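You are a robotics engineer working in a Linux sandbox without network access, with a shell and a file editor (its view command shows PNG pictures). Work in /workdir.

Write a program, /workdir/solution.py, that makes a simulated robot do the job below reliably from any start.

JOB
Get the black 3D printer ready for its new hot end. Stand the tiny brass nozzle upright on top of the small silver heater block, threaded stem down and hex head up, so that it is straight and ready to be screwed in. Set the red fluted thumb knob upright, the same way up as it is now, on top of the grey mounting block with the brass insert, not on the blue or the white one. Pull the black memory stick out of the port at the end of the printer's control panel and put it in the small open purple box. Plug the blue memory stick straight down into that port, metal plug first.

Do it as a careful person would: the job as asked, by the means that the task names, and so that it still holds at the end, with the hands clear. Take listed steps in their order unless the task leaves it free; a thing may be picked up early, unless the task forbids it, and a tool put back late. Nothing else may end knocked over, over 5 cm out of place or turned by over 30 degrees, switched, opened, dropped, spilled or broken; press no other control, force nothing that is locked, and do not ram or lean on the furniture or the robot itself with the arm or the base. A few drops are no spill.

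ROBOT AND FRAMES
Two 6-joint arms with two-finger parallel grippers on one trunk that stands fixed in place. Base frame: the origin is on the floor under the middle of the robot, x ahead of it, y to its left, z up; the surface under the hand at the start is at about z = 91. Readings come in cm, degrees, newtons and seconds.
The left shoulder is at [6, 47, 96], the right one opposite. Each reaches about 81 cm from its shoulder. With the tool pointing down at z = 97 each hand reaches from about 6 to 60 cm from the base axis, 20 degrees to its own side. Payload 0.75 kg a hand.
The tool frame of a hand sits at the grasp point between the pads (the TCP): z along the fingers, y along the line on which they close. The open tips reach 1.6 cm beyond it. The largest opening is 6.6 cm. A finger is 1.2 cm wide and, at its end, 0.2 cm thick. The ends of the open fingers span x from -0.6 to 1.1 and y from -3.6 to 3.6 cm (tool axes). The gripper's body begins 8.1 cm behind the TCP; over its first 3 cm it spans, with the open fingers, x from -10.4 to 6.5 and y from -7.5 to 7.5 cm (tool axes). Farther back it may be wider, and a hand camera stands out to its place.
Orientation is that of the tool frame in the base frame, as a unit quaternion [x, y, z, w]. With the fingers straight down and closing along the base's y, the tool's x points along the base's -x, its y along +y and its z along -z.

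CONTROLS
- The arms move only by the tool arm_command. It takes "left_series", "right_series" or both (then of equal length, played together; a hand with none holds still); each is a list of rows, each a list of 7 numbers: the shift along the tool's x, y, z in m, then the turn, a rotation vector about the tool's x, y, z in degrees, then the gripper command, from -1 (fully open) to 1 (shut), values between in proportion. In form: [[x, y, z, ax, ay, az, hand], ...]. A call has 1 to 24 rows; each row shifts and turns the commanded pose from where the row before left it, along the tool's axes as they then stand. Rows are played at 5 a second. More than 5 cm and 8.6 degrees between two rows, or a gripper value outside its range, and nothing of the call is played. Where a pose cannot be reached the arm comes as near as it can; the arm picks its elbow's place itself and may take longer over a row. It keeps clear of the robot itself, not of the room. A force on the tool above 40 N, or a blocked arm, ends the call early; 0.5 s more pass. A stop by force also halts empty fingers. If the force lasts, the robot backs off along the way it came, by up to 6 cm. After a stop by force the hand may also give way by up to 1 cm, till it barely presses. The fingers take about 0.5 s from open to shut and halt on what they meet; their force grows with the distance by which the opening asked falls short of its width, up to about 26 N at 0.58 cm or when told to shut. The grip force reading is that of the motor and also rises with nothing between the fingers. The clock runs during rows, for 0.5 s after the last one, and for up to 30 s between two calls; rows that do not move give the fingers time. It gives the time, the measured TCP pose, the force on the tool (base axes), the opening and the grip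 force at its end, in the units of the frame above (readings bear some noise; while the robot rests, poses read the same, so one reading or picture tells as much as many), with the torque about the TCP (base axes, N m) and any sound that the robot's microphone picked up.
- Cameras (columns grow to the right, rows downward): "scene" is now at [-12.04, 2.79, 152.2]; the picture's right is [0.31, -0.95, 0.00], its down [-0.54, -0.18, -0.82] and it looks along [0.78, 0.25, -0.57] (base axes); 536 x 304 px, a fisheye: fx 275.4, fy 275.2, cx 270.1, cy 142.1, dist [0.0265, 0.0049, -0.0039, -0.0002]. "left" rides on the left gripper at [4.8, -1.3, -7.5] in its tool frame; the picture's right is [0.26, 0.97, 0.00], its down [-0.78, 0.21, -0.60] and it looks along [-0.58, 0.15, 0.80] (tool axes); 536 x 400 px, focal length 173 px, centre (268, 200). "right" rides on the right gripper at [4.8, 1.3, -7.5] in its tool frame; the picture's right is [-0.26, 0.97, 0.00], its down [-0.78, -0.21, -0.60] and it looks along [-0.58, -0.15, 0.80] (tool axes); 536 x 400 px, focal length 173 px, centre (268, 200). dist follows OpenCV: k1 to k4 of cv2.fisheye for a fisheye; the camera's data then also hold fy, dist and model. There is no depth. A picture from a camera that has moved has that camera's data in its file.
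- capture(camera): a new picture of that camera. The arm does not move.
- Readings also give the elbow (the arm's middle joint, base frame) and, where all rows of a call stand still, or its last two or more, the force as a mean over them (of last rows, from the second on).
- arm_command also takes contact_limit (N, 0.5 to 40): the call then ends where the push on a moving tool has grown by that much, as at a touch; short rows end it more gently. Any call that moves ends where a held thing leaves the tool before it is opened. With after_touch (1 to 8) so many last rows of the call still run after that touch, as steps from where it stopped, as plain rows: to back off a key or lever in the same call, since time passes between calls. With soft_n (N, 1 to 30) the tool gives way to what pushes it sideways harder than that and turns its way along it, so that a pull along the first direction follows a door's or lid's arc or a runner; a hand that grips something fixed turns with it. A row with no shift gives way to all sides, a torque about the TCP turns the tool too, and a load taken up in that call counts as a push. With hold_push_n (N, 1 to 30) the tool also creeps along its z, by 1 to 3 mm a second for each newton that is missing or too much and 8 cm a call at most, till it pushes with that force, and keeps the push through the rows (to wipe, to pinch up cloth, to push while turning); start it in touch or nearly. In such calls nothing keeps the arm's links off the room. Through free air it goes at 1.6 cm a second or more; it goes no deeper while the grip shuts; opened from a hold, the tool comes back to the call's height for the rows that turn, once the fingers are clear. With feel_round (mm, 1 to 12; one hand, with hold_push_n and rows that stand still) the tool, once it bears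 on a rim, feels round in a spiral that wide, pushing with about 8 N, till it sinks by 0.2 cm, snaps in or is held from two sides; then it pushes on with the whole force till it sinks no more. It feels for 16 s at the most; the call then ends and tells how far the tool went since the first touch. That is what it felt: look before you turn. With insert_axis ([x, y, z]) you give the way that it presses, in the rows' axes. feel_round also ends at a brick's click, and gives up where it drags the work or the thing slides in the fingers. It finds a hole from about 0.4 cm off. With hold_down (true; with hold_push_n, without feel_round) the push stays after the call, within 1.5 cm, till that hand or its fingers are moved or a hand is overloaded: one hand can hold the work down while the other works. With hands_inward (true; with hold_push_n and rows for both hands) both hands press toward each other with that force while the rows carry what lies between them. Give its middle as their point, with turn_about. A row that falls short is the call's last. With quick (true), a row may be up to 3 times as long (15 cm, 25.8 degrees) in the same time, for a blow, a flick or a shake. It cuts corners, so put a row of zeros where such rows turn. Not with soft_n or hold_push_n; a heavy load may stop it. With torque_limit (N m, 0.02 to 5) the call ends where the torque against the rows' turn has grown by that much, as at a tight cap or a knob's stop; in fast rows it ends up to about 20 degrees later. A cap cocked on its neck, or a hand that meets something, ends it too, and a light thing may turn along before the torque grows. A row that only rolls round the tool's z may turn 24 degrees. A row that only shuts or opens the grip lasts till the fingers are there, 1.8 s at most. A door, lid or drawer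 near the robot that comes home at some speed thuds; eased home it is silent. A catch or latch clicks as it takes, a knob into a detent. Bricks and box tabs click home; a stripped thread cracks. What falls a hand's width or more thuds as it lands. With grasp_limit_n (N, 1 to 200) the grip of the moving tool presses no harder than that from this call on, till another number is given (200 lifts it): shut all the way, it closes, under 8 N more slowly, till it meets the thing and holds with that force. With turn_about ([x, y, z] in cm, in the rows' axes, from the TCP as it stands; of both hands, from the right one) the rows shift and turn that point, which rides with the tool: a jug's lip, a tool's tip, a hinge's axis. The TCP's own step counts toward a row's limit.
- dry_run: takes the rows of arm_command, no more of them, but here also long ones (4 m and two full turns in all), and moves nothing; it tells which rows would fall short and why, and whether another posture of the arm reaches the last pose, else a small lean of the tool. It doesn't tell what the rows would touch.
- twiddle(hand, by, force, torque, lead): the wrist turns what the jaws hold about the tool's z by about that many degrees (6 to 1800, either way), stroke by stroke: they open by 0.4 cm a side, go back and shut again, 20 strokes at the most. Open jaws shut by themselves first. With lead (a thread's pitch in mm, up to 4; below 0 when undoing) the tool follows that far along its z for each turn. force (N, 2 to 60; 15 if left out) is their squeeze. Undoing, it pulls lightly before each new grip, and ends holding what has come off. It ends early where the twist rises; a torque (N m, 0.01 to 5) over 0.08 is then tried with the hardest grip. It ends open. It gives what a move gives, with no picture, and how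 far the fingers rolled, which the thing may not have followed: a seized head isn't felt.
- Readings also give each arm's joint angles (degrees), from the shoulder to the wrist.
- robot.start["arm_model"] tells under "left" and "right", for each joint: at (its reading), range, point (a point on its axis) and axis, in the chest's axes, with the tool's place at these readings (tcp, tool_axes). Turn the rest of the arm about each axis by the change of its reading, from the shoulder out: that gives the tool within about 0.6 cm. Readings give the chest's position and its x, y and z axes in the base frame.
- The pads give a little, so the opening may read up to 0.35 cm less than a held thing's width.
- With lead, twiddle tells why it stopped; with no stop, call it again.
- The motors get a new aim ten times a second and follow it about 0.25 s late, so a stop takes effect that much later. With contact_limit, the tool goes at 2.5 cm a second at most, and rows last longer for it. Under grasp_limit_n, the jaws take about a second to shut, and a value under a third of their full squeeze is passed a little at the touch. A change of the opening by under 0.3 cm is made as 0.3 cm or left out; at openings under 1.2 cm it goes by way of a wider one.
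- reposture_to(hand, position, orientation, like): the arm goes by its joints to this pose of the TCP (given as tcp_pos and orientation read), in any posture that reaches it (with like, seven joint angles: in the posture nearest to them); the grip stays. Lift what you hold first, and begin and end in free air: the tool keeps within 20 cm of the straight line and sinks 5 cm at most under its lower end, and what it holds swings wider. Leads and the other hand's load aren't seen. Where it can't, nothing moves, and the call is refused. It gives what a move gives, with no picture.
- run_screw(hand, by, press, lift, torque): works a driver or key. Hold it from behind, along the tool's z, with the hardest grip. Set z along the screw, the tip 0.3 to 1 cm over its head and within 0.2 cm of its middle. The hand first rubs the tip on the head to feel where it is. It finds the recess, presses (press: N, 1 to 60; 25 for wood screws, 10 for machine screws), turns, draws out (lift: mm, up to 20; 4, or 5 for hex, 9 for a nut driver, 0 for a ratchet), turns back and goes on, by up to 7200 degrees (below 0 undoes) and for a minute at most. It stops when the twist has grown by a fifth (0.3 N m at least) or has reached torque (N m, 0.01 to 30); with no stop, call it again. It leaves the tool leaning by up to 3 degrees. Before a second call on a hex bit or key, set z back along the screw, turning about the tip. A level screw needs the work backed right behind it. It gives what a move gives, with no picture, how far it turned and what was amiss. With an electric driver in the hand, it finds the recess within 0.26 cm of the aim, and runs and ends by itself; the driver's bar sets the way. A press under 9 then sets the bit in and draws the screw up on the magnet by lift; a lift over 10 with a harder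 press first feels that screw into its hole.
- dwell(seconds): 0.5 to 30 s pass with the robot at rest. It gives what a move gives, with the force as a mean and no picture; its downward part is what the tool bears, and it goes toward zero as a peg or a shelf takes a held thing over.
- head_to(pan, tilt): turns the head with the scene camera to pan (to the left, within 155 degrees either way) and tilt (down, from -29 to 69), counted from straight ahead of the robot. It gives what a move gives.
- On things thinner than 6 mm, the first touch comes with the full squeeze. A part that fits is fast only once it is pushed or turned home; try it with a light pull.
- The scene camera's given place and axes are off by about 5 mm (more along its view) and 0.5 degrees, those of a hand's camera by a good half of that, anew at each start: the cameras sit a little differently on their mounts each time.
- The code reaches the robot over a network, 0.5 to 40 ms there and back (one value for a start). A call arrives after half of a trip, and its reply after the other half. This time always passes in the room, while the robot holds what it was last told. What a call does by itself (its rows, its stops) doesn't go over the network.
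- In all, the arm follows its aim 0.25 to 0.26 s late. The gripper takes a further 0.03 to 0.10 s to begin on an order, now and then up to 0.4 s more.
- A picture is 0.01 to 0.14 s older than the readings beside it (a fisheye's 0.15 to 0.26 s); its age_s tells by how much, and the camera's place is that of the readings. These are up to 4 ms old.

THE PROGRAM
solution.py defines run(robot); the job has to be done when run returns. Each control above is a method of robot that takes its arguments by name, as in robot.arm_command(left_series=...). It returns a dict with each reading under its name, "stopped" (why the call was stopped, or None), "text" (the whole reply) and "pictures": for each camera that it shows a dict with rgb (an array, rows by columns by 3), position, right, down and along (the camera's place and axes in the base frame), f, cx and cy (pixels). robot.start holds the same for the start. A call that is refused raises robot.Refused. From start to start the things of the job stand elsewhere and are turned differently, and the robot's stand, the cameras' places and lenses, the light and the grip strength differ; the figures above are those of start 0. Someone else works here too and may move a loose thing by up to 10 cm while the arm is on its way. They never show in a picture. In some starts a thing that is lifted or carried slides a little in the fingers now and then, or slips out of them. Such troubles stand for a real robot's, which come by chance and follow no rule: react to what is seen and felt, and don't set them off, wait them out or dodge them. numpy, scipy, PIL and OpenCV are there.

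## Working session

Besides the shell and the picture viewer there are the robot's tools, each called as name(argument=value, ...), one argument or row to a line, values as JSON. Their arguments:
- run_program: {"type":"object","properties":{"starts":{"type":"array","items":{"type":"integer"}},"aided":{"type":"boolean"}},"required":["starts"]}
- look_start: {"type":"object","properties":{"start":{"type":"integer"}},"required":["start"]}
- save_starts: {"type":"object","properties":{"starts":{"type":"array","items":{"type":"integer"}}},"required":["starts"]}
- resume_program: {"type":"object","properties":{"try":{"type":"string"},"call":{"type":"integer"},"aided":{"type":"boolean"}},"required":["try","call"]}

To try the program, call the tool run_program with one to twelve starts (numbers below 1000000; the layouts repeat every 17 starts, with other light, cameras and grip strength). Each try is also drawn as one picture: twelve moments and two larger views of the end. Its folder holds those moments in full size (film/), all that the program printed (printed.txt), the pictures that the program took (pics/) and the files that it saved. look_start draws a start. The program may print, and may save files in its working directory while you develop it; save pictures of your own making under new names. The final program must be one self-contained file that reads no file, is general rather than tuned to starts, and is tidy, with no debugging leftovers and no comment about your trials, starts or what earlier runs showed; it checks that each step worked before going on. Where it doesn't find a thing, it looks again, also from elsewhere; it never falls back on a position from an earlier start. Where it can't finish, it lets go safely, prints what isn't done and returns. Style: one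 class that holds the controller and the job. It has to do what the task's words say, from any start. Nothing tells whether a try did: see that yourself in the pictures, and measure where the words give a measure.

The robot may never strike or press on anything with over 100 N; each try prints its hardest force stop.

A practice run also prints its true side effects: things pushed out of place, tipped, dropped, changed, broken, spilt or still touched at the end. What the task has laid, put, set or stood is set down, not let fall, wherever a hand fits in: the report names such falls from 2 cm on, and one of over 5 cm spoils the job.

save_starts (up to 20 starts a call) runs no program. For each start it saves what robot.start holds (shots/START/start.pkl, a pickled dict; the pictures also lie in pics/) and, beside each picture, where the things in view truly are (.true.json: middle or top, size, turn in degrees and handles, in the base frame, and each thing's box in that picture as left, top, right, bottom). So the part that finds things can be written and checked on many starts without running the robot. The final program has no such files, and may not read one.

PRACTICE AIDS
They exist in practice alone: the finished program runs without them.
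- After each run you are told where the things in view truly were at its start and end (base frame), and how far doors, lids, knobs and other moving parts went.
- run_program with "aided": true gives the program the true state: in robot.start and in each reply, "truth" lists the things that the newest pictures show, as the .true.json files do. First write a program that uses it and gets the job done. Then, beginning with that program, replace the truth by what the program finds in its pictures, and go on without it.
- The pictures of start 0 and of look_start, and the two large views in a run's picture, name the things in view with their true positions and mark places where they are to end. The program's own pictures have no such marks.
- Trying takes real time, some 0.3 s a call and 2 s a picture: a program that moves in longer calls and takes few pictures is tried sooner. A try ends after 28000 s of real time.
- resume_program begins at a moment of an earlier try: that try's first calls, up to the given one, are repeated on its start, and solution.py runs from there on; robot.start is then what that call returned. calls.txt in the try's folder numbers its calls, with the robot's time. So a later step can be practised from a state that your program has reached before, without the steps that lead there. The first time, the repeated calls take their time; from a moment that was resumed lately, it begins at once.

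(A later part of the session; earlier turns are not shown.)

```bash
cd /workdir; cat dev/src/50_see* dev/src/90_main*
```

```text
# ---------------------------------------------------------------- the controller and the job


class Job:
    def __init__(self, robot):
        self.robot = robot
        self.arms = {hand: make_arm(robot.start, hand) for hand in ("left", "right")}
        self.things = catalogue()
        self.views = []
        self.in_port = "black stick"
        self.estimate = SimpleNamespace(columns={})
        self.head_mount = unknown_pose((0.5, 0.5, 0.7), 0.6)
        self.grid = np.stack(np.meshgrid(np.arange(15, 85, 0.25), np.arange(-70, 70, 0.25), BENCH,
                                         indexing="ij"), -1)[:, :, 0]
        self.bare = np.zeros(self.grid.shape[:2], bool)
        self.note(robot.start)

    def note(self, reply):
        """Take the readings of a reply. Fingers that have come together have lost their load."""
        for hand, arm in self.arms.items():
            pose = frame(Rotation.from_quat(reply[f"{hand}_orientation"]).as_matrix(), reply[f"{hand}_tcp_pos"])
            arm.joints = inverse(arm, pose)
            arm.width = reply[f"{hand}_grip_width"]
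        for arm in self.arms.values():
            if arm.load and arm.width < 0.3:
                thing, arm.load = arm.load.thing, None
                self.lose(thing, self.tool(arm)[:3, 3])
                raise RuntimeError(f"the {thing.name} slipped out of the fingers")
        return reply

    def tool(self, arm):
        return true_frames(arm, arm.joints)[-1]

    def other(self, arm):
        return self.arms["left" if arm.hand == "right" else "right"]

    def seat(self):
        return self.things["printer"].spot.pose @ SEAT

    def holder(self, thing):
        return next((arm for arm in self.arms.values() if arm.load and arm.load.thing is thing), None)

    def bodies(self, *but):
        """The solids of everything whose place is known, but for the things named."""
        poses = {name: thing.spot.pose for name, thing in self.things.items() if thing.spot}
        if self.in_port and "printer" in poses:
            poses[self.in_port] = self.seat()
        poses.update({arm.load.thing.name: self.tool(arm) @ arm.load.pose for arm in self.arms.values() if arm.load})
        return [part for name, pose in poses.items() if name not in but for part in moved(self.things[name].body, pose)]

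    def obstacles(self, arm):
        """All that an arm has to keep clear of."""
        return self.bodies(arm.load and arm.load.thing.name) + arm_shape(self.other(arm))

    # ------------------------------------------------------------ seeing

    def look(self, camera):
        return self.study(camera, self.robot.capture(camera=camera)["pictures"][camera])

    def study(self, camera, picture):
        """Find what a picture shows, and improve all estimates by it."""
        view = make_view(camera, picture)
        view.arm = arm = self.arms.get(camera)
        view.mount = arm.errors.mount if arm else self.head_mount
        view.slack = unknown_pose(0.025, 0.06) if arm else unknown_pose(0.2, 0.2)
        view.joints = arm.joints if arm else None
        aim_view(view)
        if self.views:
            self.views[-1].image = None
        self.views.append(view)
        if arm and arm.width > 1.6 and not arm.load:
            self.sight_fingers(view)
        view.screens = [part for one in self.arms.values() for part in arm_shape(one)[:5 if one is arm else None]]
        if arm and arm.load:
            self.sight_load(view, arm.load)
        for thing in self.things.values():
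            if thing.spot:
                self.track(view, thing)
        self.refine(view)
        if any([self.detect(view, thing) for thing in self.things.values()
                if thing.merit < SURE and thing.name != self.in_port and not self.holder(thing)]):
            self.refine(view)
        self.bare |= bare_bench(view, self.grid)
        return view

    def sight_fingers(self, view):
        """The fingers' outline tells how the camera sits on the hand."""
        first = id(view.mount) not in self.estimate.columns
        found = fit(view, fingers_shape(round(view.arm.width, 2))[:2], view.tool, doubt(0.3, 0.3),
                    reaches=(8, 5, 3, 2, 1.5) if first else (3, 1.5))
        if found and found.support > 0.5:
            edges = select(found.edges, found.edges.points[:, 2] > -1.9)
            edges.weight *= 0.25
            view.sightings.append((None, edges))

    @staticmethod
    def sight_load(view, load):
        """See how a held thing sits between the fingers, where it may have slid or turned."""
        found = fit_held(view, load, 0, 0, 0.04, 1)
        bar = found.support + 0.15 if found else 0.5
        if bar < 1:
            fits = [fit_held(view, load, sunk, angle, 0.15, 8)
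                    for sunk in (-0.5, 0, 0.4, 0.8) for angle in (0, -15, 15, -32, 32)]
            better = [entry for entry in fits if entry and entry.support > bar]
            found = max(better, key=lambda entry: entry.support, default=found)
        if found and found.support > 0.4:
            load.pose = invert(view.tool) @ found.pose

    @staticmethod
    def sight_foot(view, load, level):
        """See more closely how a held thing sits, now that its foot is known to bear at a level."""
        fits = [fit_held(view, load, (view.tool @ load.pose)[2, 3] - level, angle, 0.015, 2) for angle in (0, -3, 3, -6, 6)]
        found = max(filter(None, fits), key=lambda entry: entry.support, default=None)
        if found and found.support > 0.35:
            load.pose = invert(view.tool) @ found.pose

    def sight_port(self, view):
        """The pose in which a stick will sit in the port, if the port shows and is empty."""
        screens = view.screens + self.bodies("printer", self.in_port)
        found = fit(view, port_shape(), self.seat(), doubt((0.3, 0.3, 0.01), (0.1, 0.1, 0.5)), screens, (5, 3, 2, 1.5))
        return found.pose if found and found.score > 0.65 else None

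    def sight_plugged(self, stick):
        """The pose of a stick in the port, where it may lean or sit too high, if it shows there."""
        for yaw in (0, 45, -45):
            view = self.view_from(apply(self.seat(), (0, 0, 3)), self.arms.values(), 8, yaw, 35)
            fits = [view and fit(view, stick.shape, shift(z=height) @ self.seat() @ turn("x", lean * DEG),
                                 doubt((0.1, 0.12, 0.15), (3, 3, 3)), self.screens_for(view, stick), (5, 3, 2, 1.5))
                    for height in (0, 0.7) for lean in (0, -6, 6, -12, 12)]
            found = max(filter(None, fits), key=lambda found: found.score - 0.004 * found.strain, default=None)
            if found and found.score > 0.45:
                return found.pose
        return None

    def screens_for(self, view, thing):
        return view.screens + self.bodies(thing.name)

    def track(self, view, thing):
        """Fit a thing where it is expected. One that should show there and does not is forgotten."""
        pose, screens = thing.spot.pose, self.screens_for(view, thing)
        middle, eye = apply(pose, thing.centre), view.pose[:3, 3]
        if unit(middle - eye) @ view.pose[:3, 2] < 0.45:
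            return
        edges, visible = outline(view, thing.shape, pose, screens)
        if visible < 0.45 or len(edges.points) < 10:
            return
        spread, size = expected_doubt(self.estimate, view, thing.spot), scale(view, middle)
        across = view.pose[:3, :2]
        radius = min(1.5 + size * (0.15 + 3 * np.trace(across.T @ spread[:3, :3] @ across) ** 0.5), 30)
        step, _ = slide(view, edges, radius)
        guess = shift(*eye + norm(middle - eye) * sight_line(view, project(view, middle) + step) - middle) @ pose
        found = fit(view, thing.shape, guess, 2 * spread + doubt(0.1, 1), screens)
        clear = visible > 0.85 and size > 5 and thing.name != "printer"
        if not found or found.score < 0.5:
            if clear and not (found and found.score > 0.3):
                self.forget(thing)
            return
        if clear and size > 1.3 * thing.spot.checked_at and found.score < 0.9:
            thing.spot.checked_at = size
            other = match(view, thing, apply(found.pose, thing.centre), thing.spot.ground, screens)
            if other and other.score > found.score + 0.08:
                trust = thing.merit
                self.adopt(view, thing, other)
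                thing.merit = max(thing.merit, trust)
                return
        self.enter(view, thing, found)

    def forget(self, thing):
        for view in self.views:
            view.sightings = [entry for entry in view.sightings if entry[0] is None or entry[0] is not thing.spot]
        thing.spot, thing.merit = None, 0.0

    def lose(self, thing, point):
        """A thing has fallen from a point, and may lie any way up."""
        self.forget(thing)
        thing.last_place, thing.tumbled, thing.refuted = np.r_[point[:2], BENCH + 1], True, []

    def adopt(self, view, thing, found):
        """Believe from now on that a thing rests where it was matched."""
        for one in [thing] + self.rivals(thing, found.rest):
            self.forget(one)
        thing.spot = spot(found.rest)
        thing.spot.checked_at = scale(view, found.rest[:3, 3])
        thing.spot.ground = apply(found.rest, thing.body[0].points)[:, 2].min()
        self.enter(view, thing, found)

    def enter(self, view, thing, found):
        view.sightings.append((thing.spot, found.edges))
        thing.merit, thing.seen = max(thing.merit, merit(view, thing, found)), view
        if thing.merit >= SURE:
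            thing.last_place = apply(thing.spot.pose, thing.centre)

    def detect(self, view, thing):
        """Search a picture for a thing that lies on the bench."""
        printer, allowed = self.things["printer"], self.grid[..., 0] > 0
        if thing is not printer:
            if not printer.spot:
                return False
            x, y, _ = np.moveaxis(apply(invert(printer.spot.pose), self.grid), -1, 0)
            allowed = (((y > -1.5) & (x < 4)) | (y > 5.5) | (x < -6)) & np.any(
                [norm(self.grid - arm.shoulder) < 76 for arm in self.arms.values()], 0)
        if thing.last_place is not None:
            allowed &= norm(self.grid - thing.last_place) < 28
        screens, best, bar = self.screens_for(view, thing), None, max(thing.merit + 0.03, 0.4)
        for rank, point in enumerate(blobs(view, thing, self.grid, allowed)):
            for found in filter(None, (match(view, thing, point, ground, screens)
                                       for ground in self.grounds(view, thing, point))):
                found.score *= 0.7 ** any(norm((found.rest[:3, 3] - place)[:2]) < 2.5 for place in thing.refuted)
                moved_on = thing.last_place is not None and norm(apply(found.rest, thing.centre) - thing.last_place) > 0.9
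                worth = merit(view, thing, found) * 0.85 ** moved_on
                if worth * 0.95 ** rank > bar and all(one.merit < worth - 0.1 for one in self.rivals(thing, found.rest)):
                    best, bar = found, worth * 0.95 ** rank
        if best:
            self.adopt(view, thing, best)
        return bool(best)

    def grounds(self, view, thing, point):
        """The heights at which a thing that shows at a point may rest: on the bench, or on its stand."""
        name, top = STANDS.get(thing.name, (None, 0))
        stand = self.things.get(name)
        if stand and stand.last_place is not None:
            offset = on_level(view, project(view, point), point[2] + top) - stand.last_place
            if norm(offset[:2]) < 1.3 * stand.reach:
                return BENCH + top, BENCH
        return BENCH,

    def rivals(self, thing, pose):
        """The other things that are believed to lie where a thing would at a pose."""
        others = [(rival, apply(rival.spot.pose, rival.centre) - apply(pose, thing.centre))
                  for rival in self.things.values()
                  if rival.spot and rival is not thing and not {rival.name, thing.name} & {"printer", "box"}]
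        return [rival for rival, offset in others
                if norm(offset[:2]) < max(rival.reach, thing.reach) + 0.4 and abs(offset[2]) < 0.75]

    def refine(self, view):
        """Fit all unknowns to all sightings, and drop those of the new view that disagree."""
        def miss(place, edges):
            pixels = project(view, apply(view.tool if place is None else place.pose, edges.points))
            return np.average(np.abs(((edges.pixels - pixels) * edges.normals).sum(1)), weights=edges.weight + 1e-6)

        if not view.sightings:
            return
        tolerance = max(miss(*entry) for entry in view.sightings)
        while tolerance > 1.2:
            adjust(self.views, tolerance)
            tolerance /= 2.5
        self.estimate = adjust(self.views, 0.6)
        view.sightings = [entry for entry in view.sightings if miss(*entry) < 1.0]
        for thing in self.things.values():
            if thing.spot and thing.seen is view and all(place is not thing.spot for place, _ in view.sightings):
                thing.seen = None
                if thing.name != "printer":
                    self.forget(thing)



def run(robot):
    Job(robot).run()
```

```bash
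cd /workdir; cat dev/src/60_move* 
```

```text
    # ------------------------------------------------------------ moving

    def send(self, arm, rows):
        """Play rows; returns why they were stopped, if they were."""
        for first in range(0, len(rows), 24):
            series = {f"{arm.hand}_series": [[*map(float, row), arm.grip] for row in rows[first:first + 24]]}
            reply = self.note(self.robot.arm_command(**series))
            if reply["stopped"]:
                arm.play = np.eye(6)[1]
                return reply["stopped"]
        return None

    def follow(self, arm, path, pace=3.0):
        """Go through joint readings, pace cm a row; returns why the arm stopped, if it did.

        A stretched arm may take its own friction for a blow, so it gets a second go.
        """
        corners = np.array([arm.joints, *path])
        stopped = self.send(arm, self.rows_for(arm, path, pace))
        if stopped and arm.joints[2] < 40 * DEG:
            leg = sweep(np.linspace(corners[:-1], corners[1:], 30), arm.joints).min(0).argmin()
            stopped = self.send(arm, self.rows_for(arm, path[leg:], pace))
        return stopped

    @staticmethod
    def rows_for(arm, path, pace):
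        """The rows for a way through joint readings. Each joint is led by its friction band."""
        def command(joints):
            bearing = 1 + np.multiply.outer(radius_of(arm, joints) / 55 - 1, (0, 1.2, 0, 0, 0, 0))
            return forward(arm, joints + bearing * (arm.play * SLACK - DROOP))

        if np.isnan(path).any():
            raise RuntimeError("the way is out of reach")
        poses, start = [command(arm.joints)], arm.joints
        for goal in path:
            before = arm.play
            arm.play = np.where(np.abs(goal - start) > 0.04 * DEG, np.sign(goal - start), before)
            if arm.play[1] != before[1]:
                poses.append(command(start))
            share = np.linspace(0, 1, 9)[:, None]
            probes = command(start + share * (goal - start))
            steps = np.array([to_twist(invert(a) @ b) for a, b in zip(probes, probes[1:])])
            count = int(8 * max(norm(steps[:, :3]).max() / pace, norm(steps[:, 3:]).max() / (2.2 * pace * DEG))) + 1
            poses += list(command(start + np.linspace(0, 1, count + 1)[1:, None] * (goal - start)))
            start = goal
        rows = [to_twist(invert(a) @ b) / np.repeat((100, DEG), 3) for a, b in zip(poses, poses[1:])]
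        return rows + [np.zeros(6)]

    def glide(self, arm, goal, pace=1.2):
        """Move the tool along a straight line."""
        start = self.tool(arm)
        error = pose_error(start, goal)
        count = int(max(norm(error[:3]) / 2.5, norm(error[3:]) / (10 * DEG))) + 1
        path = readings_for(arm, np.array([nudge(start, error * (k + 1) / count) for k in range(count)]))
        return self.follow(arm, path, pace)

    def settle(self, arm, goal):
        """Bring the hand a little over a tool pose, so that lowering the shoulder alone will take it there."""
        return self.follow(arm, [above(arm, goal, NEAR)], 0.8) or self.trim(arm, goal)

    def trim(self, arm, goal):
        """Correct the other joints until the shoulder's arc leads the fingers, or their load's foot, to a tool pose."""
        joints, point = readings_for(arm, goal), arm.load.pose[:3, 3] if arm.load else PAD
        for _ in range(4):
            frames = true_frames(arm, np.where(np.arange(6) == 1, joints, arm.joints))
            centres, axes = joint_lines(frames)
            rates = np.cross(axes, apply(frames[-1], point) - centres).T
            error = apply(goal, point) - apply(frames[-1], point)
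            error -= rates[:, 1] * error[2] / rates[2, 1]
            if norm(error) < (0.08 if arm.load else 0.12):
                break
            weights = np.array((0.2, 5, 0, 1, 1, 0))
            step = weights * np.linalg.lstsq(rates * weights, error, rcond=1e-3)[0]
            stopped = self.follow(arm, [arm.joints + 0.8 * step * (1, 0, 1, 1, 1, 1)], 0.6)
            if stopped:
                return stopped
        return None

    def sink(self, arm, depth):
        """Lower the hand by the shoulder alone. Returns how far it went."""
        before = apply(self.tool(arm), PAD)[2]
        self.follow(arm, [raised(arm, arm.joints, -depth)], 0.25)
        return before - apply(self.tool(arm), PAD)[2]

    def height_over(self, arm, goal):
        return (apply(self.tool(arm), PAD) - apply(goal, PAD))[2]

    def open_to(self, arm, width):
        arm.grip = float(np.clip(1 - width / 3.3, -1, 1))
        self.send(arm, [np.zeros(6)] * 3)

    def route(self, arm, goal):
        """The shortest of some ways to a posture that leave room all along, or else the roomiest."""
        def around(joints):
            """A posture, and the same lifted, drawn in, tucked away and swung aside."""
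            postures = [joints + np.array((0, -lift - fold, fold, 0, 0, 0)) * DEG for lift in (0, 5, 12) for fold in (0, 22)]
            postures.append(np.r_[joints[0], arm.home[1:5], joints[5]])
            postures = [posture + (swing * DEG, 0, 0, 0, 0, 0) for swing in (0, -14, 14) for posture in postures]
            return [tuple(joints)] + [tuple(posture) for posture in postures[1:] if effort(arm, posture) < np.inf]

        @functools.cache
        def score(start, end):
            joints = np.linspace(start, end, int(sweep(start, end) / 2.5) + 2)
            wanted = np.minimum(2.0, (end_room + 0.1 * sweep(joints[:, None], ends) - 0.3).min(1))
            return min((spare(joints) - wanted).min(), 0.0)

        spare = functools.partial(room, arm, widths=arm.width, obstacles=self.obstacles(arm), floor=BENCH + 1.5)
        ends = np.array([arm.joints, goal])
        end_room = spare(ends)
        ways = [(tuple(arm.joints), out, back, tuple(goal)) for out in around(arm.joints) for back in around(goal)]
        best, best_score = None, -1.5
        for way in sorted(ways, key=lambda way: sweep(way[:-1], way[1:]).sum()):
            legs = (way[:2], way[2:], way[1:3])
            if all(score(*leg) > best_score + 0.05 for leg in legs):
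                best, best_score = np.array(list(dict.fromkeys(way))[1:]), min(score(*leg) for leg in legs)
        return best

    def travel(self, arm, joints):
        """Go to a posture. The other arm makes room if its hand is free."""
        other, way = self.other(arm), self.route(arm, joints)
        if not other.load and (way is None or norm((forward(arm, joints) - forward(other, other.joints))[:3, 3]) < 38):
            self.park(other)
            way = self.route(arm, joints)
        if way is None:
            raise RuntimeError("there is no clear way")
        if self.follow(arm, way):
            raise RuntimeError("the arm met something")

    def park(self, arm):
        if norm(arm.joints - arm.home) > 0.2:
            way = self.route(arm, arm.home)
            if way is None or self.follow(arm, way):
                raise RuntimeError("the arm cannot withdraw")

    def view_from(self, point, arms, height, yaw=0.0, lean=20.0):
        """Look at a point from about height cm, with the hand turned and leaning about as wished."""
        options = []
        for arm in arms:
            bearing = np.arctan2(*(point - arm.shoulder)[1::-1]) / DEG
            yaws, leans = np.arange(-90, 91, 15), np.arange(0, 61, 10)
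            wish = (((yaws[:, None] - yaw) / 30) ** 2 + ((leans - lean) / 20) ** 2).ravel()
            for extra in (0, 4, 9):
                postures = readings_for(arm, pinch([point], bearing + yaws, leans, -height - extra))
                costs = effort(arm, postures) + wish + extra / 4 + 0.004 * sweep(arm.joints, postures)
                options += [(cost, arm, joints) for cost, joints in zip(costs, postures)
                            if np.isfinite(cost) and joints[2] > 35 * DEG]
        solids = self.bodies(*set(self.things) - {"printer"})
        for _, arm, joints in sorted(options, key=lambda option: option[0])[:120]:
            eye = apply(true_frames(arm, joints)[-1], (4.8, 0, -7.5))
            spare = room(arm, joints[None], 6.6, self.bodies(arm.load and arm.load.thing.name), BENCH + 5)
            if spare > 1.5 and not hidden(solids, eye, point[None])[0]:
                if distance(arm_shape(self.other(arm)), np.linspace(eye, point, 8), 20).min() < 14:
                    self.park(self.other(arm))
                if not arm.load:
                    arm.grip = -1.0
                self.travel(arm, joints)
                return self.look(arm.hand)
        return None
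```

```bash
cd /workdir; cat dev/src/70_handle* 
```

```text
    # ------------------------------------------------------------ finding, planning, taking and putting

    def find(self, thing):
        """Make sure where a thing lies: look closely where it seems to be, then all over the bench."""
        if thing.merit >= SURE:
            return
        examined = []
        for wanted in self.search(thing):
            while thing.spot and wanted < thing.merit < SURE and len(examined) < 15:
                place, middle = thing.spot, apply(thing.spot.pose, thing.centre)
                looks = sum(norm(middle - point) < 2.5 for point in examined)
                if looks >= 3 and thing.merit > 0.6:
                    thing.merit, thing.last_place = SURE, middle
                elif looks < 3:
                    examined.append(middle)
                    self.view_from(middle, self.arms.values(), 8, (0, 50, -50)[looks])
                if thing.merit < SURE and (looks >= 3 or not thing.spot):
                    thing.refuted.append(place.pose[:3, 3])
                    self.forget(thing)
            if thing.merit >= SURE:
                return
        raise LookupError(f"the {thing.name} is nowhere to be seen")

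    def search(self, thing):
        """Look from one place after another. Yields the merit from which a find is worth a closer look."""
        yield 0.48
        if thing.last_place is not None:
            for yaw in (0, 45):
                self.view_from(thing.last_place, self.arms.values(), 15, yaw)
                yield 0.55
        for arm in self.arms.values():
            self.park(arm)
        self.look("scene")
        yield 0.55
        places = ((1, 4), (-9, 8), (12, 10), (-8, 26), (10, 28), (-10, -8))
        for yaw, (x, y), arm in itertools.product((0, 45, -45), places, self.arms.values()):
            self.view_from(apply(self.things["printer"].spot.pose, (x, y, 1)), [arm], 14, yaw)
            yield 0.55 if yaw == 0 else 0.4

    def plan(self, thing, pose, grips, goals, arms):
        """The easiest arm, grip and goal for taking a thing from a pose to one of the goals, if any."""
        grips, obstacles, plans = fitting(grips, pose), self.bodies(thing.name), []
        tools = pose @ grips.poses
        shunned = sum(4 * np.exp(-norm((tools - failed)[:, :3, :3].reshape(-1, 9)) ** 2) for failed in thing.failed_grips)
        for arm in arms:
            taking = grips.cost + shunned + ease(arm, tools, grips.width + GAP, obstacles, grips.slant)
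            live = np.flatnonzero(np.isfinite(taking))
            taking = taking[live] + 0.004 * sweep(arm.joints, above(arm, tools[live], HOVER))
            way = self.best_goal(arm, select(grips, live), taking, goals, obstacles)
            if way:
                plans.append(SimpleNamespace(arm=arm, thing=thing, **vars(way)))
        return min(plans, key=lambda plan: plan.cost, default=None)

    @staticmethod
    def best_goal(arm, grips, spent, goals, obstacles):
        """The cheapest pair of a grip and a goal. The likeliest are tried first."""
        tools = (goals.poses[:, None] @ grips.poses).reshape(-1, 4, 4)
        known = (goals.cost[:, None] + spent).ravel()
        hopes, best = known + effort(arm, readings_for(arm, tools)), None
        order = np.argsort(hopes)[:min(np.isfinite(hopes).sum(), 4000)]
        for first in range(0, len(order), 100):
            batch = order[first:first + 100]
            if best and best.cost < hopes[batch[0]] + 0.2:
                break
            goal, grip = np.divmod(batch, len(spent))
            costs = known[batch] + ease(arm, tools[batch], grips.width[grip] + GAP, obstacles)
            k = costs.argmin()
            if costs[k] < (best.cost if best else np.inf):
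                best = SimpleNamespace(cost=costs[k], grip=grips.poses[grip[k]], width=grips.width[grip[k]],
                                       slant=grips.slant[grip[k]], goal=goals.poses[goal[k]])
        return best

    def free_places(self):
        """Frames on the bench with nothing around them, the most open and central first."""
        printer = self.things["printer"].spot.pose
        points = self.grid[::8, ::8].reshape(-1, 3)
        leeway = np.minimum(0.25 * cv2.distanceTransform(self.bare.astype(np.uint8), cv2.DIST_L2, 3)[::8, ::8].ravel(),
                            distance(self.bodies(), points + Z) - 1)
        far = np.max([norm(points - arm.shoulder) for arm in self.arms.values()], 0)
        costs = np.where((leeway > 1.5) & (apply(invert(printer), points)[:, 0] > -13),
                         far / 4 + np.maximum(4 - leeway, 0), np.inf)
        places = []
        while np.isfinite(costs).any() and len(places) < 8:
            places.append(shift(*points[costs.argmin()]))
            costs[norm(points - places[-1][:3, 3]) < 5] = np.inf
        return places

    def plan_relay(self, thing, grips, goals, arms):
        """A plan to put a thing down elsewhere on the bench, from where it can go on to its goals."""
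        pose, plans = thing.spot.pose, []
        standing = abs(pose[2, 2]) > 0.7 and "stick" not in thing.name
        for place in self.free_places():
            for yaws in [range(0, 360, 15)] if standing else [[yaw] for yaw in range(0, 360, 45)]:
                stops = choices(place @ turn("z", np.array(yaws) * DEG) @ grounded(thing, pose))
                onward = self.plan(thing, stops.poses[0], grips, goals, arms)
                first = onward and self.plan(thing, pose, grips_of(thing.name), stops, self.arms.values())
                if first:
                    first.cost, first.stops = first.cost + onward.cost + 3, stops
                    plans.append(first)
            if len(plans) >= 4:
                break
        return min(plans, key=lambda plan: plan.cost, default=None)

    def fetch(self, thing, grips, goals, arms):
        """Take a thing into a hand that can bring it to its goals; goals() tells where they now are."""
        watched = None
        for _ in range(8):
            self.find(thing)
            plan = self.plan(thing, thing.spot.pose, grips, goals(), arms)
            relay = self.plan_relay(thing, grips, goals(), arms) if not plan or plan.cost > 9 else None
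            plan = min(filter(None, (plan, relay)), key=lambda plan: plan.cost, default=None)
            if not plan:
                raise LookupError(f"the {thing.name} cannot be reached")
            arm, place, pose = plan.arm, thing.spot, thing.spot.pose
            self.open_to(arm, plan.width + GAP)
            self.travel(arm, above(arm, pose @ plan.grip, HOVER, plan.slant))
            view = self.look(arm.hand)
            if thing.spot is not place or norm(pose_error(pose, place.pose)[:3]) > 1:
                continue
            if thing.seen is not view and watched is None:
                watched, thing.merit = place, 0.5
                continue
            if "stick" not in thing.name and abs(pose[2, 2]) > 0.7:
                plan.grip = invert(place.pose) @ frame(pose[:3, :3], place.pose[:3, 3]) @ plan.grip
            self.follow(arm, [above(arm, place.pose @ plan.grip, LIFT, plan.slant)], 1.2)
            self.look(arm.hand)
            tool = place.pose @ plan.grip
            if thing.spot is not place:
                self.rise(arm, tool, plan.slant)
                continue
            if self.height_over(arm, tool) < LIFT + 1.3:
                self.close_in(arm, tool)
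            self.grasp(arm, thing, place.pose, plan.grip, plan.width)
            self.rise(arm, tool, plan.slant)
            if plan is not relay:
                return arm
            self.put(arm, None, relay.stops)
        raise RuntimeError(f"the {thing.name} could not be taken")

    def close_in(self, arm, tool):
        """Come down to a tool pose, unless something is in the way."""
        blocked = self.settle(arm, tool)
        for short in (0.25, 0, 0):
            depth = self.height_over(arm, tool) - short
            if not blocked and depth > 0.12:
                blocked = self.sink(arm, depth) < depth - 0.5

    def grasp(self, arm, thing, pose, grip, width):
        """Close in on a thing at a pose, shut the fingers and check what they hold."""
        tool = pose @ grip
        offset = apply(self.tool(arm), PAD) - apply(tool, PAD)
        blocked = norm(np.maximum(offset, (-np.inf, -np.inf, 0))) > 0.45
        if not blocked:
            self.open_to(arm, 0)
        if blocked or abs(arm.width - width + 0.1) > 0.35:
            thing.failed_grips.append(tool)
            thing.merit = min(thing.merit, 0.5)
            self.open_to(arm, width + GAP)
            self.glide(arm, shift(z=1) @ self.tool(arm) @ shift(z=-4))
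            raise RuntimeError(f"the fingers missed the {thing.name}")
        slid = pose_error(invert(grip), invert(self.tool(arm)) @ pose) * (1, 0, 1, 0, 1, 0)
        arm.load = SimpleNamespace(thing=thing, pose=nudge(invert(grip), slid), width=width, rest=grounded(thing, pose))
        thing.spot = None

    def rise(self, arm, tool, slant=0.0):
        """Leave a place the way the hand came."""
        lift = max((NEAR if slant else LIFT) - self.height_over(arm, tool), 0.5)
        path = [raised(arm, arm.joints, lift), above(arm, tool, LIFT, slant), above(arm, tool, HOVER, slant)]
        if self.follow(arm, path if slant else path[::2], 1.2):
            raise RuntimeError("the hand is held back")

    def way_to(self, arm, goals):
        """The easiest goal for an arm's load, as it is held."""
        load = arm.load
        way = self.best_goal(arm, choices(invert(load.pose)[None], 0.0, load.width), np.zeros(1), goals,
                             self.bodies(load.thing.name))
        if not way:
            raise RuntimeError(f"the {load.thing.name} cannot be brought to its place as it is held")
        return way

    def hover(self, arm, target, goals):
        """Carry the load over the easiest of its goals, which lie in the frame of a target if one is given.

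        Returns that goal.
        """
        load, watched = arm.load, False
        for _ in range(6):
            if target:
                self.find(target)
            place = target and target.spot
            base = place.pose if target else np.eye(4)
            way = self.way_to(arm, on(base, goals))
            self.travel(arm, above(arm, way.goal @ way.grip, HOVER))
            view = self.look(arm.hand)
            if target and target.spot is place and target.seen is not view and not watched and target.name != "printer":
                watched, target.merit = True, 0.5
            elif not target or target.spot is place and norm(pose_error(way.grip, invert(load.pose))[3:]) < 10 * DEG:
                return shift(*place.pose[:3, 3] - base[:3, 3]) @ way.goal if target else way.goal
        raise RuntimeError(f"the {target.name} does not stay in place")

    def put(self, arm, target, goals):
        """Set the load down at one of its goals, let go and look at it."""
        load, goal = arm.load, self.hover(arm, target, goals)
        place, base = target and target.spot, target and target.spot.pose
        self.follow(arm, [above(arm, goal @ invert(load.pose), LIFT)], 1.2)
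        self.look(arm.hand)
        if target and target.spot is not place:
            self.rise(arm, goal @ invert(load.pose))
            return self.put(arm, target, goals)
        if target:
            goal = shift(*place.pose[:3, 3] - base[:3, 3]) @ goal
        tool = goal @ invert(load.pose)
        self.settle(arm, tool)
        self.lower(arm, tool)
        self.let_go(arm)
        self.rise(arm, self.tool(arm))
        return self.look(arm.hand)

    def lower(self, arm, tool):
        """Come down on a tool pose until the load bears."""
        self.sink(arm, self.height_over(arm, tool) - 0.1)
        for _ in range(5):
            if self.sink(arm, 0.2) < 0.07:
                break

    def press(self, arm, steps):
        """Go on down until so many short steps in a row have only added force, about 2 N each."""
        gains = []
        while len(gains) < steps + 8 and (len(gains) < steps or sum(gains[-steps:]) > 0.1):
            gains.append(self.sink(arm, 0.25))

    def let_go(self, arm):
        load, arm.load = arm.load, None
        thing, pose = load.thing, self.tool(arm) @ load.pose
        self.open_to(arm, load.width + GAP)
        thing.spot, thing.merit = spot(pose, (0.3, 0.3, 0.15), (4, 4, 20)), 0.5
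        thing.last_place, thing.tumbled, thing.refuted, thing.failed_grips = apply(pose, thing.centre), True, [], []

    def unload(self):
        """Put whatever a hand still holds down on the bare bench."""
        for arm in self.arms.values():
            if arm.load:
                thing, headings = arm.load.thing, np.arange(0, 360, 30)
                rests = (laid(thing, 0, headings) if "stick" in thing.name
                         else choices(turn("z", headings * DEG) @ arm.load.rest))
                places = np.array(self.free_places())
                self.put(arm, None, choices((places[:, None] @ rests.poses).reshape(-1, 4, 4),
                                            np.add.outer(0.3 * np.arange(len(places)), rests.cost).ravel()))
```

```bash
cd /workdir; cat dev/src/00_head.py dev/src/10_geometry.py dev/src/20_shapes.py
```

```text
"""Ready the 3D printer for its new hot end.

Lengths are in cm and angles in radians. A pose is a 4 x 4 matrix in the base frame.
"""
import functools
import itertools
from types import SimpleNamespace

import cv2
import numpy as np
from scipy.spatial import ConvexHull
from scipy.spatial.transform import Rotation

# ---------------------------------------------------------------- geometry

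X, Y, Z = np.eye(3)
DEG = np.pi / 180


def shift(x=0.0, y=0.0, z=0.0):
    pose = np.eye(4)
    pose[:3, 3] = x, y, z
    return pose


def turn(axis, angle):
    """Rotation (or a stack of them) about the x, y or z axis."""
    angle = np.asarray(angle, float)
    i, j = {"x": (1, 2), "y": (2, 0), "z": (0, 1)}[axis]
    pose = np.tile(np.eye(4), angle.shape + (1, 1))
    pose[..., i, i] = pose[..., j, j] = np.cos(angle)
    pose[..., j, i] = np.sin(angle)
    pose[..., i, j] = -np.sin(angle)
    return pose


def frame(rotation, position):
    pose = np.eye(4)
    pose[:3, :3], pose[:3, 3] = rotation, position
    return pose


def invert(pose):
    return np.linalg.inv(pose)


def apply(pose, points):
    return np.asarray(points) @ np.swapaxes(pose[..., :3, :3], -1, -2) + (
        pose[:3, 3] if pose.ndim == 2 else pose[..., None, :3, 3])


def from_twist(twist):
    """The pose given by a shift and a rotation vector."""
    return frame(cv2.Rodrigues(np.array(twist[3:], float))[0], twist[:3])


def to_twist(pose):
    return np.r_[pose[:3, 3], Rotation.from_matrix(pose[:3, :3]).as_rotvec()]


def pose_error(pose, goal):
    """Shift and rotation vector that lead from pose to goal, in base axes."""
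    return np.r_[goal[:3, 3] - pose[:3, 3], to_twist(goal @ invert(pose))[3:]]


def nudge(pose, step):
    """Shift a pose and turn it about its own origin, in base axes."""
    return frame(from_twist(step)[:3, :3] @ pose[:3, :3], pose[:3, 3] + step[:3])


def adjoint(pose):
    """Matrix that turns a twist in a pose's own frame into one about the base's origin."""
    rotation, matrix = pose[:3, :3], np.zeros((6, 6))
    matrix[:3, :3] = matrix[3:, 3:] = rotation
    matrix[:3, 3:] = np.cross(pose[:3, 3], rotation.T).T
    return matrix


def norm(vectors):
    return np.linalg.norm(vectors, axis=-1)


def unit(vectors):
    return vectors / np.maximum(norm(vectors), 1e-12)[..., None]


def solid(points, paint=None):
    """A convex body. Its paint says how its outline shows in a picture."""
    points = np.asarray(points, float)
    hull = ConvexHull(points)
    planes, face = np.unique(hull.equations.round(5) + 0.0, axis=0, return_inverse=True)
    face = face.ravel()
    edges = np.array([(*np.delete(corners, k), face[i], face[j])
                      for i, corners in enumerate(hull.simplices)
                      for k, j in enumerate(hull.neighbors[i]) if j > i and face[i] != face[j]])
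    middle = (points.min(0) + points.max(0)) / 2
    return SimpleNamespace(points=points, planes=planes, ends=edges[:, :2], faces=edges[:, 2:],
                           middle=middle, radius=norm(points - middle).max(), paint=paint)


def moved(shape, pose):
    """A shape (a list of solids) put at a pose."""
    return [SimpleNamespace(**{**vars(part), "points": apply(pose, part.points),
                               "planes": part.planes @ invert(pose), "middle": apply(pose, part.middle)})
            for part in shape]


def prism(outline, bottom, top):
    return np.array([(x, y, z) for z in (bottom, top) for x, y in outline])


def polygon(radius, sides=16, phase=0.0):
    angles = phase + np.arange(sides) * 2 * np.pi / sides
    return radius * np.c_[np.cos(angles), np.sin(angles)]


def rounded(length, width, radius):
    arc = polygon(radius, 12)[:4] + (length / 2 - radius, width / 2 - radius)
    return np.vstack([arc * sign for sign in ((1, 1), (-1, 1), (-1, -1), (1, -1))])


def block(xs, ys, zs):
    return np.array(list(itertools.product(xs, ys, zs)), float)


def scatter(shape, spacing):
    """Points all over a shape, its corners among them."""
    points = [part.points for part in shape]
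    for a, b in itertools.chain(*(itertools.combinations(part.points, 2) for part in shape)):
        points.append(np.linspace(a, b, int(2 * norm(b - a) / spacing) + 2))
    points = np.vstack(points)
    first = np.unique(np.round(points / spacing), axis=0, return_index=True)[1]
    return points[np.union1d(first, np.arange(sum(len(part.points) for part in shape)))]


def distance(shape, points, limit=8.0):
    """Lower bound of each point's distance from a shape (negative inside), up to a limit."""
    result = np.full(len(points), limit)
    low, high = points.min(0), points.max(0)
    for part in shape:
        near, far = part.points.min(0) - limit, part.points.max(0) + limit
        if (near < high).all() and (far > low).all():
            close = np.flatnonzero(((points > near) & (points < far)).all(1))
            gap = (part.planes[:, :3] @ points[close].T + part.planes[:, 3:]).max(0, initial=-np.inf)
            result[close] = np.minimum(result[close], gap)
    return result


def crossing(part, eye, points, margin=0.0):
    """Where the ray from eye (0) through each point (1) enters a solid; inf if it misses."""
    start = part.planes[:, :3] @ eye + part.planes[:, 3] - margin
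    rate = (points - eye) @ part.planes[:, :3].T
    reach = -start / np.where(np.abs(rate) < 1e-9, 1e-9, rate)
    enter = np.where(rate <= -1e-9, reach, 0.0).max(1, initial=0.0)
    leave = np.where(rate > -1e-9, reach, np.inf).min(1)
    return np.where(enter < leave, enter, np.inf)


def hidden(shape, eye, points, margin=0.0):
    """Which points lie behind a shape, as seen from eye."""
    result = np.zeros(len(points), bool)
    rays = points - eye
    for part in shape:
        along = np.clip(rays @ (part.middle - eye) / (rays * rays).sum(1), 0, 1)
        if (norm(eye + along[:, None] * rays - part.middle) < part.radius + 2 * margin).any():
            result |= crossing(part, eye, points, margin) < 0.995
    return result


# ---------------------------------------------------------------- arm kinematics
# Joints are heading, shoulder, elbow, forearm roll, wrist pitch and tool roll,
# all zero with the arm straight up.

JOINT_AXES = "zyyzyz"


def link_frames(arm, joints):
    """Frames at the six joints and the tool frame, for one posture or a stack of them."""
    joints = np.asarray(joints, float)
    pose, frames = shift(*arm.shoulder), []
    for i, length in enumerate((0, arm.upper, arm.fore, 0, 0, arm.tool)):
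        pose = pose @ turn(JOINT_AXES[i], joints[..., i])
        frames.append(pose)
        pose = pose @ shift(z=length)
    return frames + [pose]


def forward(arm, joints):
    return link_frames(arm, joints)[-1]


def inverse(arm, pose):
    """Elbow-up joints for a tool pose or a stack of them; NaN where it is out of reach."""
    wrist = pose[..., :3, 3] - arm.tool * pose[..., :3, 2] - arm.shoulder
    heading = np.arctan2(wrist[..., 1], wrist[..., 0])
    bend = (norm(wrist) ** 2 - arm.upper ** 2 - arm.fore ** 2) / (2 * arm.upper * arm.fore)
    elbow = np.arccos(np.where(np.abs(bend) <= 1, bend, np.nan))
    shoulder = (np.arctan2(norm(wrist[..., :2]), wrist[..., 2])
                - np.arctan2(arm.fore * np.sin(elbow), arm.upper + arm.fore * np.cos(elbow)))
    rest = turn("y", -shoulder - elbow) @ turn("z", -heading) @ pose
    return np.stack([heading, shoulder, elbow, np.arctan2(rest[..., 1, 2], rest[..., 0, 2]),
                     np.arccos(np.clip(rest[..., 2, 2], -1, 1)),
                     np.arctan2(rest[..., 2, 1], -rest[..., 2, 0])], -1)


def joint_lines(frames):
    """A point on each joint's axis, and the axis."""
    return (np.array([pose[:3, 3] for pose in frames[:6]]),
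            np.array([pose[:3, "xyz".index(axis)] for pose, axis in zip(frames, JOINT_AXES)]))


def arm_geometry(start, hand):
    """Link lengths and joint limits from the robot's own arm model."""
    model, real = start["arm_model"][hand], [0, 1, 3, 4, 5, 6]
    points = np.array(model["point"])[real] + start["chest position"]
    tcp = np.add(model["tcp"], start["chest position"])
    arm = SimpleNamespace(hand=hand, shoulder=points[1], upper=norm(points[2] - points[1]),
                          fore=norm(points[4] - points[2]), tool=norm(tcp - points[4]))
    joints = inverse(arm, frame(np.transpose(model["tool_axes"]), tcp))
    signs = np.sign((joint_lines(link_frames(arm, joints))[1] * np.array(model["axis"])[real]).sum(1))
    travel = (np.array(model["range"])[real] - np.array(model["at"])[real, None]) * DEG
    arm.limits = np.sort(joints[:, None] + signs[:, None] * travel, axis=1)
    return arm
# ---------------------------------------------------------------- what things look like


def paint(mix, hue=(0, 180), saturation=(0.28, 1), value=(0.2, 9), inset=0.0, signed=True, shady=False):
    """A colour: its range, the mix of channels that is higher on it than on its ground, whether that
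    can be relied on, how far inside (px) its edges show, and whether a shadow on the bench looks like it."""
    return dict(mix=np.array(mix, float), hue=hue, saturation=saturation, value=value,
                inset=inset, signed=signed, shady=shady)


PAINTS = {
    "red": paint((1, -0.7, -0.5), (357, 15), inset=0.28),
    "blue": paint((-1, 0, 0.9), (222, 16), inset=0.58),
    "held blue": paint((-1, 0, 0.9), (222, 16), inset=0.1),
    "purple": paint((0, -1.2, 0.9), (265, 22), value=(0.1, 9), inset=0.3),
    "brass": paint((0.6, 0.4, -1.1), (43, 17), (0.2, 1), inset=0.2),
    "held brass": paint((0.15, 0.05, -0.9), (43, 180), (0, 1), (0, 9), inset=0.1),
    "orange": paint((1, 0, -1), (20, 12)),
    "green": paint((-1, 1.5, -0.5), (130, 30), (0.2, 1)),
    "cyan": paint((-1, 0, 1), (202, 18), (0.15, 1)),
    "grey": paint((-0.4, -0.4, -0.4), saturation=(0, 0.25), value=(0.3, 0.84), inset=0.12, shady=True),
    "black": paint((-0.33, -0.33, -0.33), saturation=(0, 1), value=(0, 0.4), inset=0.12),
    "silver": paint((0.33, 0.33, 0.33), saturation=(0, 0.35), value=(0.36, 9), inset=-0.1),
    "bench": paint((0.33, 0.33, 0.33), saturation=(0, 0.18), value=(0.7, 9)),
    "steel": paint((0.5, 0.5, 0.5), saturation=(0, 0.25), value=(0.3, 9), signed=False, shady=True),
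}

BENCH = 91.0
SEAT, DEPTH = shift(z=5.5) @ turn("z", np.pi), 1.0  # a plugged stick in the printer's frame, and how deep it sits
STANDS = {"nozzle": ("heater", 1.05), "knob": ("grey block", 2.0)}  # what is to stand on what, and how high


def knob_shape():
    plate = prism([(2 * a - 0.17 * s * b, 2 * b + 0.17 * s * a) for a, b in polygon(1, 4) for s in (1, -1)], 0, 1.12)
    return [solid(plate, "red"), solid(apply(turn("z", np.pi / 4), plate), "red"),
            solid(prism(polygon(0.9), 1.12, 1.96), "red")]


def nozzle_shape(colour):
    head = np.vstack([prism(polygon(0.46, 6), 1.14, 1.55), prism(polygon(0.08, 6), 1.55, 1.98)])
    return [solid(prism(polygon(0.29, 12), 0, 1.14), colour), solid(head, colour)]


def stick_shape(colour, metal="steel"):
    """Upright, with the end of its plug at the origin."""
    half = np.array((0.89, 0.45, 2.0))
    body = np.vstack([block(*np.outer(half - 0.19 * (1 - axis), (-1, 1))) for axis in (X, Y, Z)])
    return [solid(body + 3.2 * Z, colour), solid(block((-0.6, 0.6), (-0.225, 0.225), (0, 1.2)), metal)]


def heater_shape():
    return [solid(block((-0.98, 0.98), (-0.98, 0.98), (0, 1.0)), "steel")] + [
        solid(prism(polygon(0.3, 10) + middle, 1.08, 1.1), "steel") for middle in ((-0.4, 0), (0.5, 0.5))]


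def mount_shape():
    return [solid(np.vstack([prism(rounded(4.2, 3.0, 0.41), 0, 1), prism(rounded(4.41, 3.21, 0.52), 0.11, 1.74),
                             prism(rounded(3.97, 2.77, 0.3), 1, 1.96)]), "grey"),
            solid(prism(polygon(0.44, 12), 1.97, 2.1), "brass")]


def box_shape():
    return [solid(prism(rounded(7.22, 5.18, 0.49), 0, 2.56), "purple")]


def box_walls():
    return [solid(block((-3.6, 3.6), (side * 2.32, side * 2.6), (0, 2.56))) for side in (1, -1)] + [
        solid(block((side * 3.33, side * 3.61), (-2.6, 2.6), (0, 2.56))) for side in (1, -1)]


def printer_shape():
    """With the bench under its port at the origin, and the panel running along x."""
    panel = [(x, y, z) for x in (4, 34.2) for y, z in ((5.95, 0.4), (-1.5, 6.75), (-1.5, 0.4))]
    parts = [block((-0.95, 0.95), (-0.6, 0.6), (5.5, 6.4)), block((-2.5, 2.5), (-1.5, 1.5), (2, 5.5)), panel,
             block((-6, 36), (-57, -1.5), (2, 6)), block((-0.5, 30.5), (-44, -12.5), (6, 10)),
             block((-10, 40), (-38, -24), (28, 37)), block((-7, 37), (-38, -32), (60, 64))]
    for x in (-6.8, 36.8):
        parts += [block((x - 1, x + 1), (-5.2, -2.4), (4, 7.5)), block((0.9 * x - 0.9, 0.9 * x + 3.9), (-6.6, -1.8), (0, 2)),
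                  np.vstack([block((x - 0.6, x + 0.6), (y - 0.7, y + 0.7), [z]) for y, z in ((-3.9, 7), (-34, 59.5))]),
                  block((0.9 * x + 0.2, 0.9 * x + 2.8), (-37, -32), (6, 62))]
    return [solid(points) for points in parts]


def marks_shape():
    """The number plate and the buttons on the printer's panel."""
    marks = (((6.1, -0.05, 5.25), block((-1.13, 1.13), (-1.13, 1.13), (-0.01, 0)), "cyan"),
             ((7.6, 3.45, 3.27), prism(polygon(0.78), -0.27, 0), "orange"),
             ((11.6, 2.66, 3.9), prism(polygon(0.75), -0.27, 0), "green"),
             ((32, 3.14, 3.45), prism(polygon(0.89), -0.27, 0), "red"))
    return [solid(apply(shift(*place) @ turn("x", -40 * DEG), points), colour) for place, points, colour in marks]


def port_shape():
    """The bright ring round the port and the hole in it, in the frame of a stick that is plugged in."""
    return [solid(prism(rounded(2.0, 1.3, 0.25), DEPTH - 0.01, DEPTH), "silver"),
            solid(block((-0.7, 0.7), (-0.35, 0.35), (DEPTH, DEPTH + 0.01)), "black")]


@functools.lru_cache(maxsize=64)
def fingers_shape(width):
    """Both fingers, their ends first, in the tool frame."""
    neck = np.array([(-1.4, 0.36, -2), (1.77, 0.36, -2), (-1.4, 1.68, -2), (1.6, 1.68, -2)])
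    end = np.vstack([block((-0.13, 0.85), (0.02, 0.16), [1.6]), neck])
    root = np.vstack([neck, block((-2.0, 2.3), (0.5, 2.3), [-3.6]),
                      block((-2.1, 3.0), (0.6, 2.4), (-5, -6.5)), block((-2.2, 2.2), (0.7, 2.4), [-8.1])])
    return [solid((points + (0, width / 2, 0)) * (1, side, 1), colour)
            for points, colour in ((end, "black"), (root, None)) for side in (1, -1)]


def palm_shape(hand):
    """Rail, motor, camera and bracket, in the tool frame."""
    side = -1.3 if hand == "left" else 1.3
    return [solid(block((-2.3, 2.3), (-7.5, 7.5), (-11.2, -8.1))),
            solid(block((-3, 3), (-3.4, 3.4), (-20, -11))),
            solid(block((-10.4, -2), (-2.7, 2.7), (-14.5, -9.6))),
            solid(block((2, 6.5), (side - 1.2, side + 1.2), (-9.8, -7.4)))]


def kind(shape, rests, centre, reach):
    """What a thing looks like, the poses in which it may lie, its middle and its half size."""
    poses = []
    for tilt, yaws in rests:
        pose = tilt @ shift(*-np.array(centre, float))
        pose[2, 3] -= min(apply(pose, part.points)[:, 2].min() for part in shape)
        poses.append(turn("z", np.array(yaws) * DEG) @ pose)
    return SimpleNamespace(shape=shape, rests=poses, centre=np.array(centre, float), reach=reach)


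def catalogue():
    level, flat, round_trip = np.eye(4), turn("x", 90 * DEG), range(0, 360, 15)
    lying = [(flat, round_trip), (turn("y", 90 * DEG), round_trip)]
    things = {
        "printer": kind(marks_shape(), [], (7.6, 3.45, 3.27), 0.7),
        "knob": kind(knob_shape(), [(level, (0, 15, 30)), (flat @ flat, (0, 15, 30))], (0, 0, 0.8), 1.7),
        "box": kind(box_shape(), [(level, range(0, 180, 12))], (0, 0, 1.5), 3.0),
        "blue stick": kind(stick_shape("blue"), lying, (0, 0, 3.2), 1.2),
        "grey block": kind(mount_shape(), [(level, range(0, 180, 12))], (0, 0, 1.0), 1.8),
        "nozzle": kind(nozzle_shape("brass"), [(level, (0, 30)), (turn("x", 86 * DEG), round_trip)], (0, 0, 1.05), 0.5),
        "heater": kind(heater_shape(), [(level, round_trip)], (0, 0, 0.6), 1.1),
        "black stick": kind(stick_shape("black"), lying, (0, 0, 3.2), 1.2)}
    things["printer"].rests = [turn("z", np.arange(-40, 41, 5) * DEG) @ shift(-7.6, -3.45)]
    for name, thing in things.items():
        thing.name, thing.spot, thing.merit, thing.seen = name, None, 0.0, None
        thing.last_place, thing.tumbled, thing.refuted, thing.failed_grips = None, False, [], []
        thing.body, thing.held_shape = [solid(np.vstack([part.points for part in thing.shape]))], thing.shape
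    things["nozzle"].held_shape = nozzle_shape("held brass")
    things["blue stick"].held_shape = stick_shape("held blue", "silver")
    things["printer"].body, things["box"].body = printer_shape(), box_walls()
    return things
```

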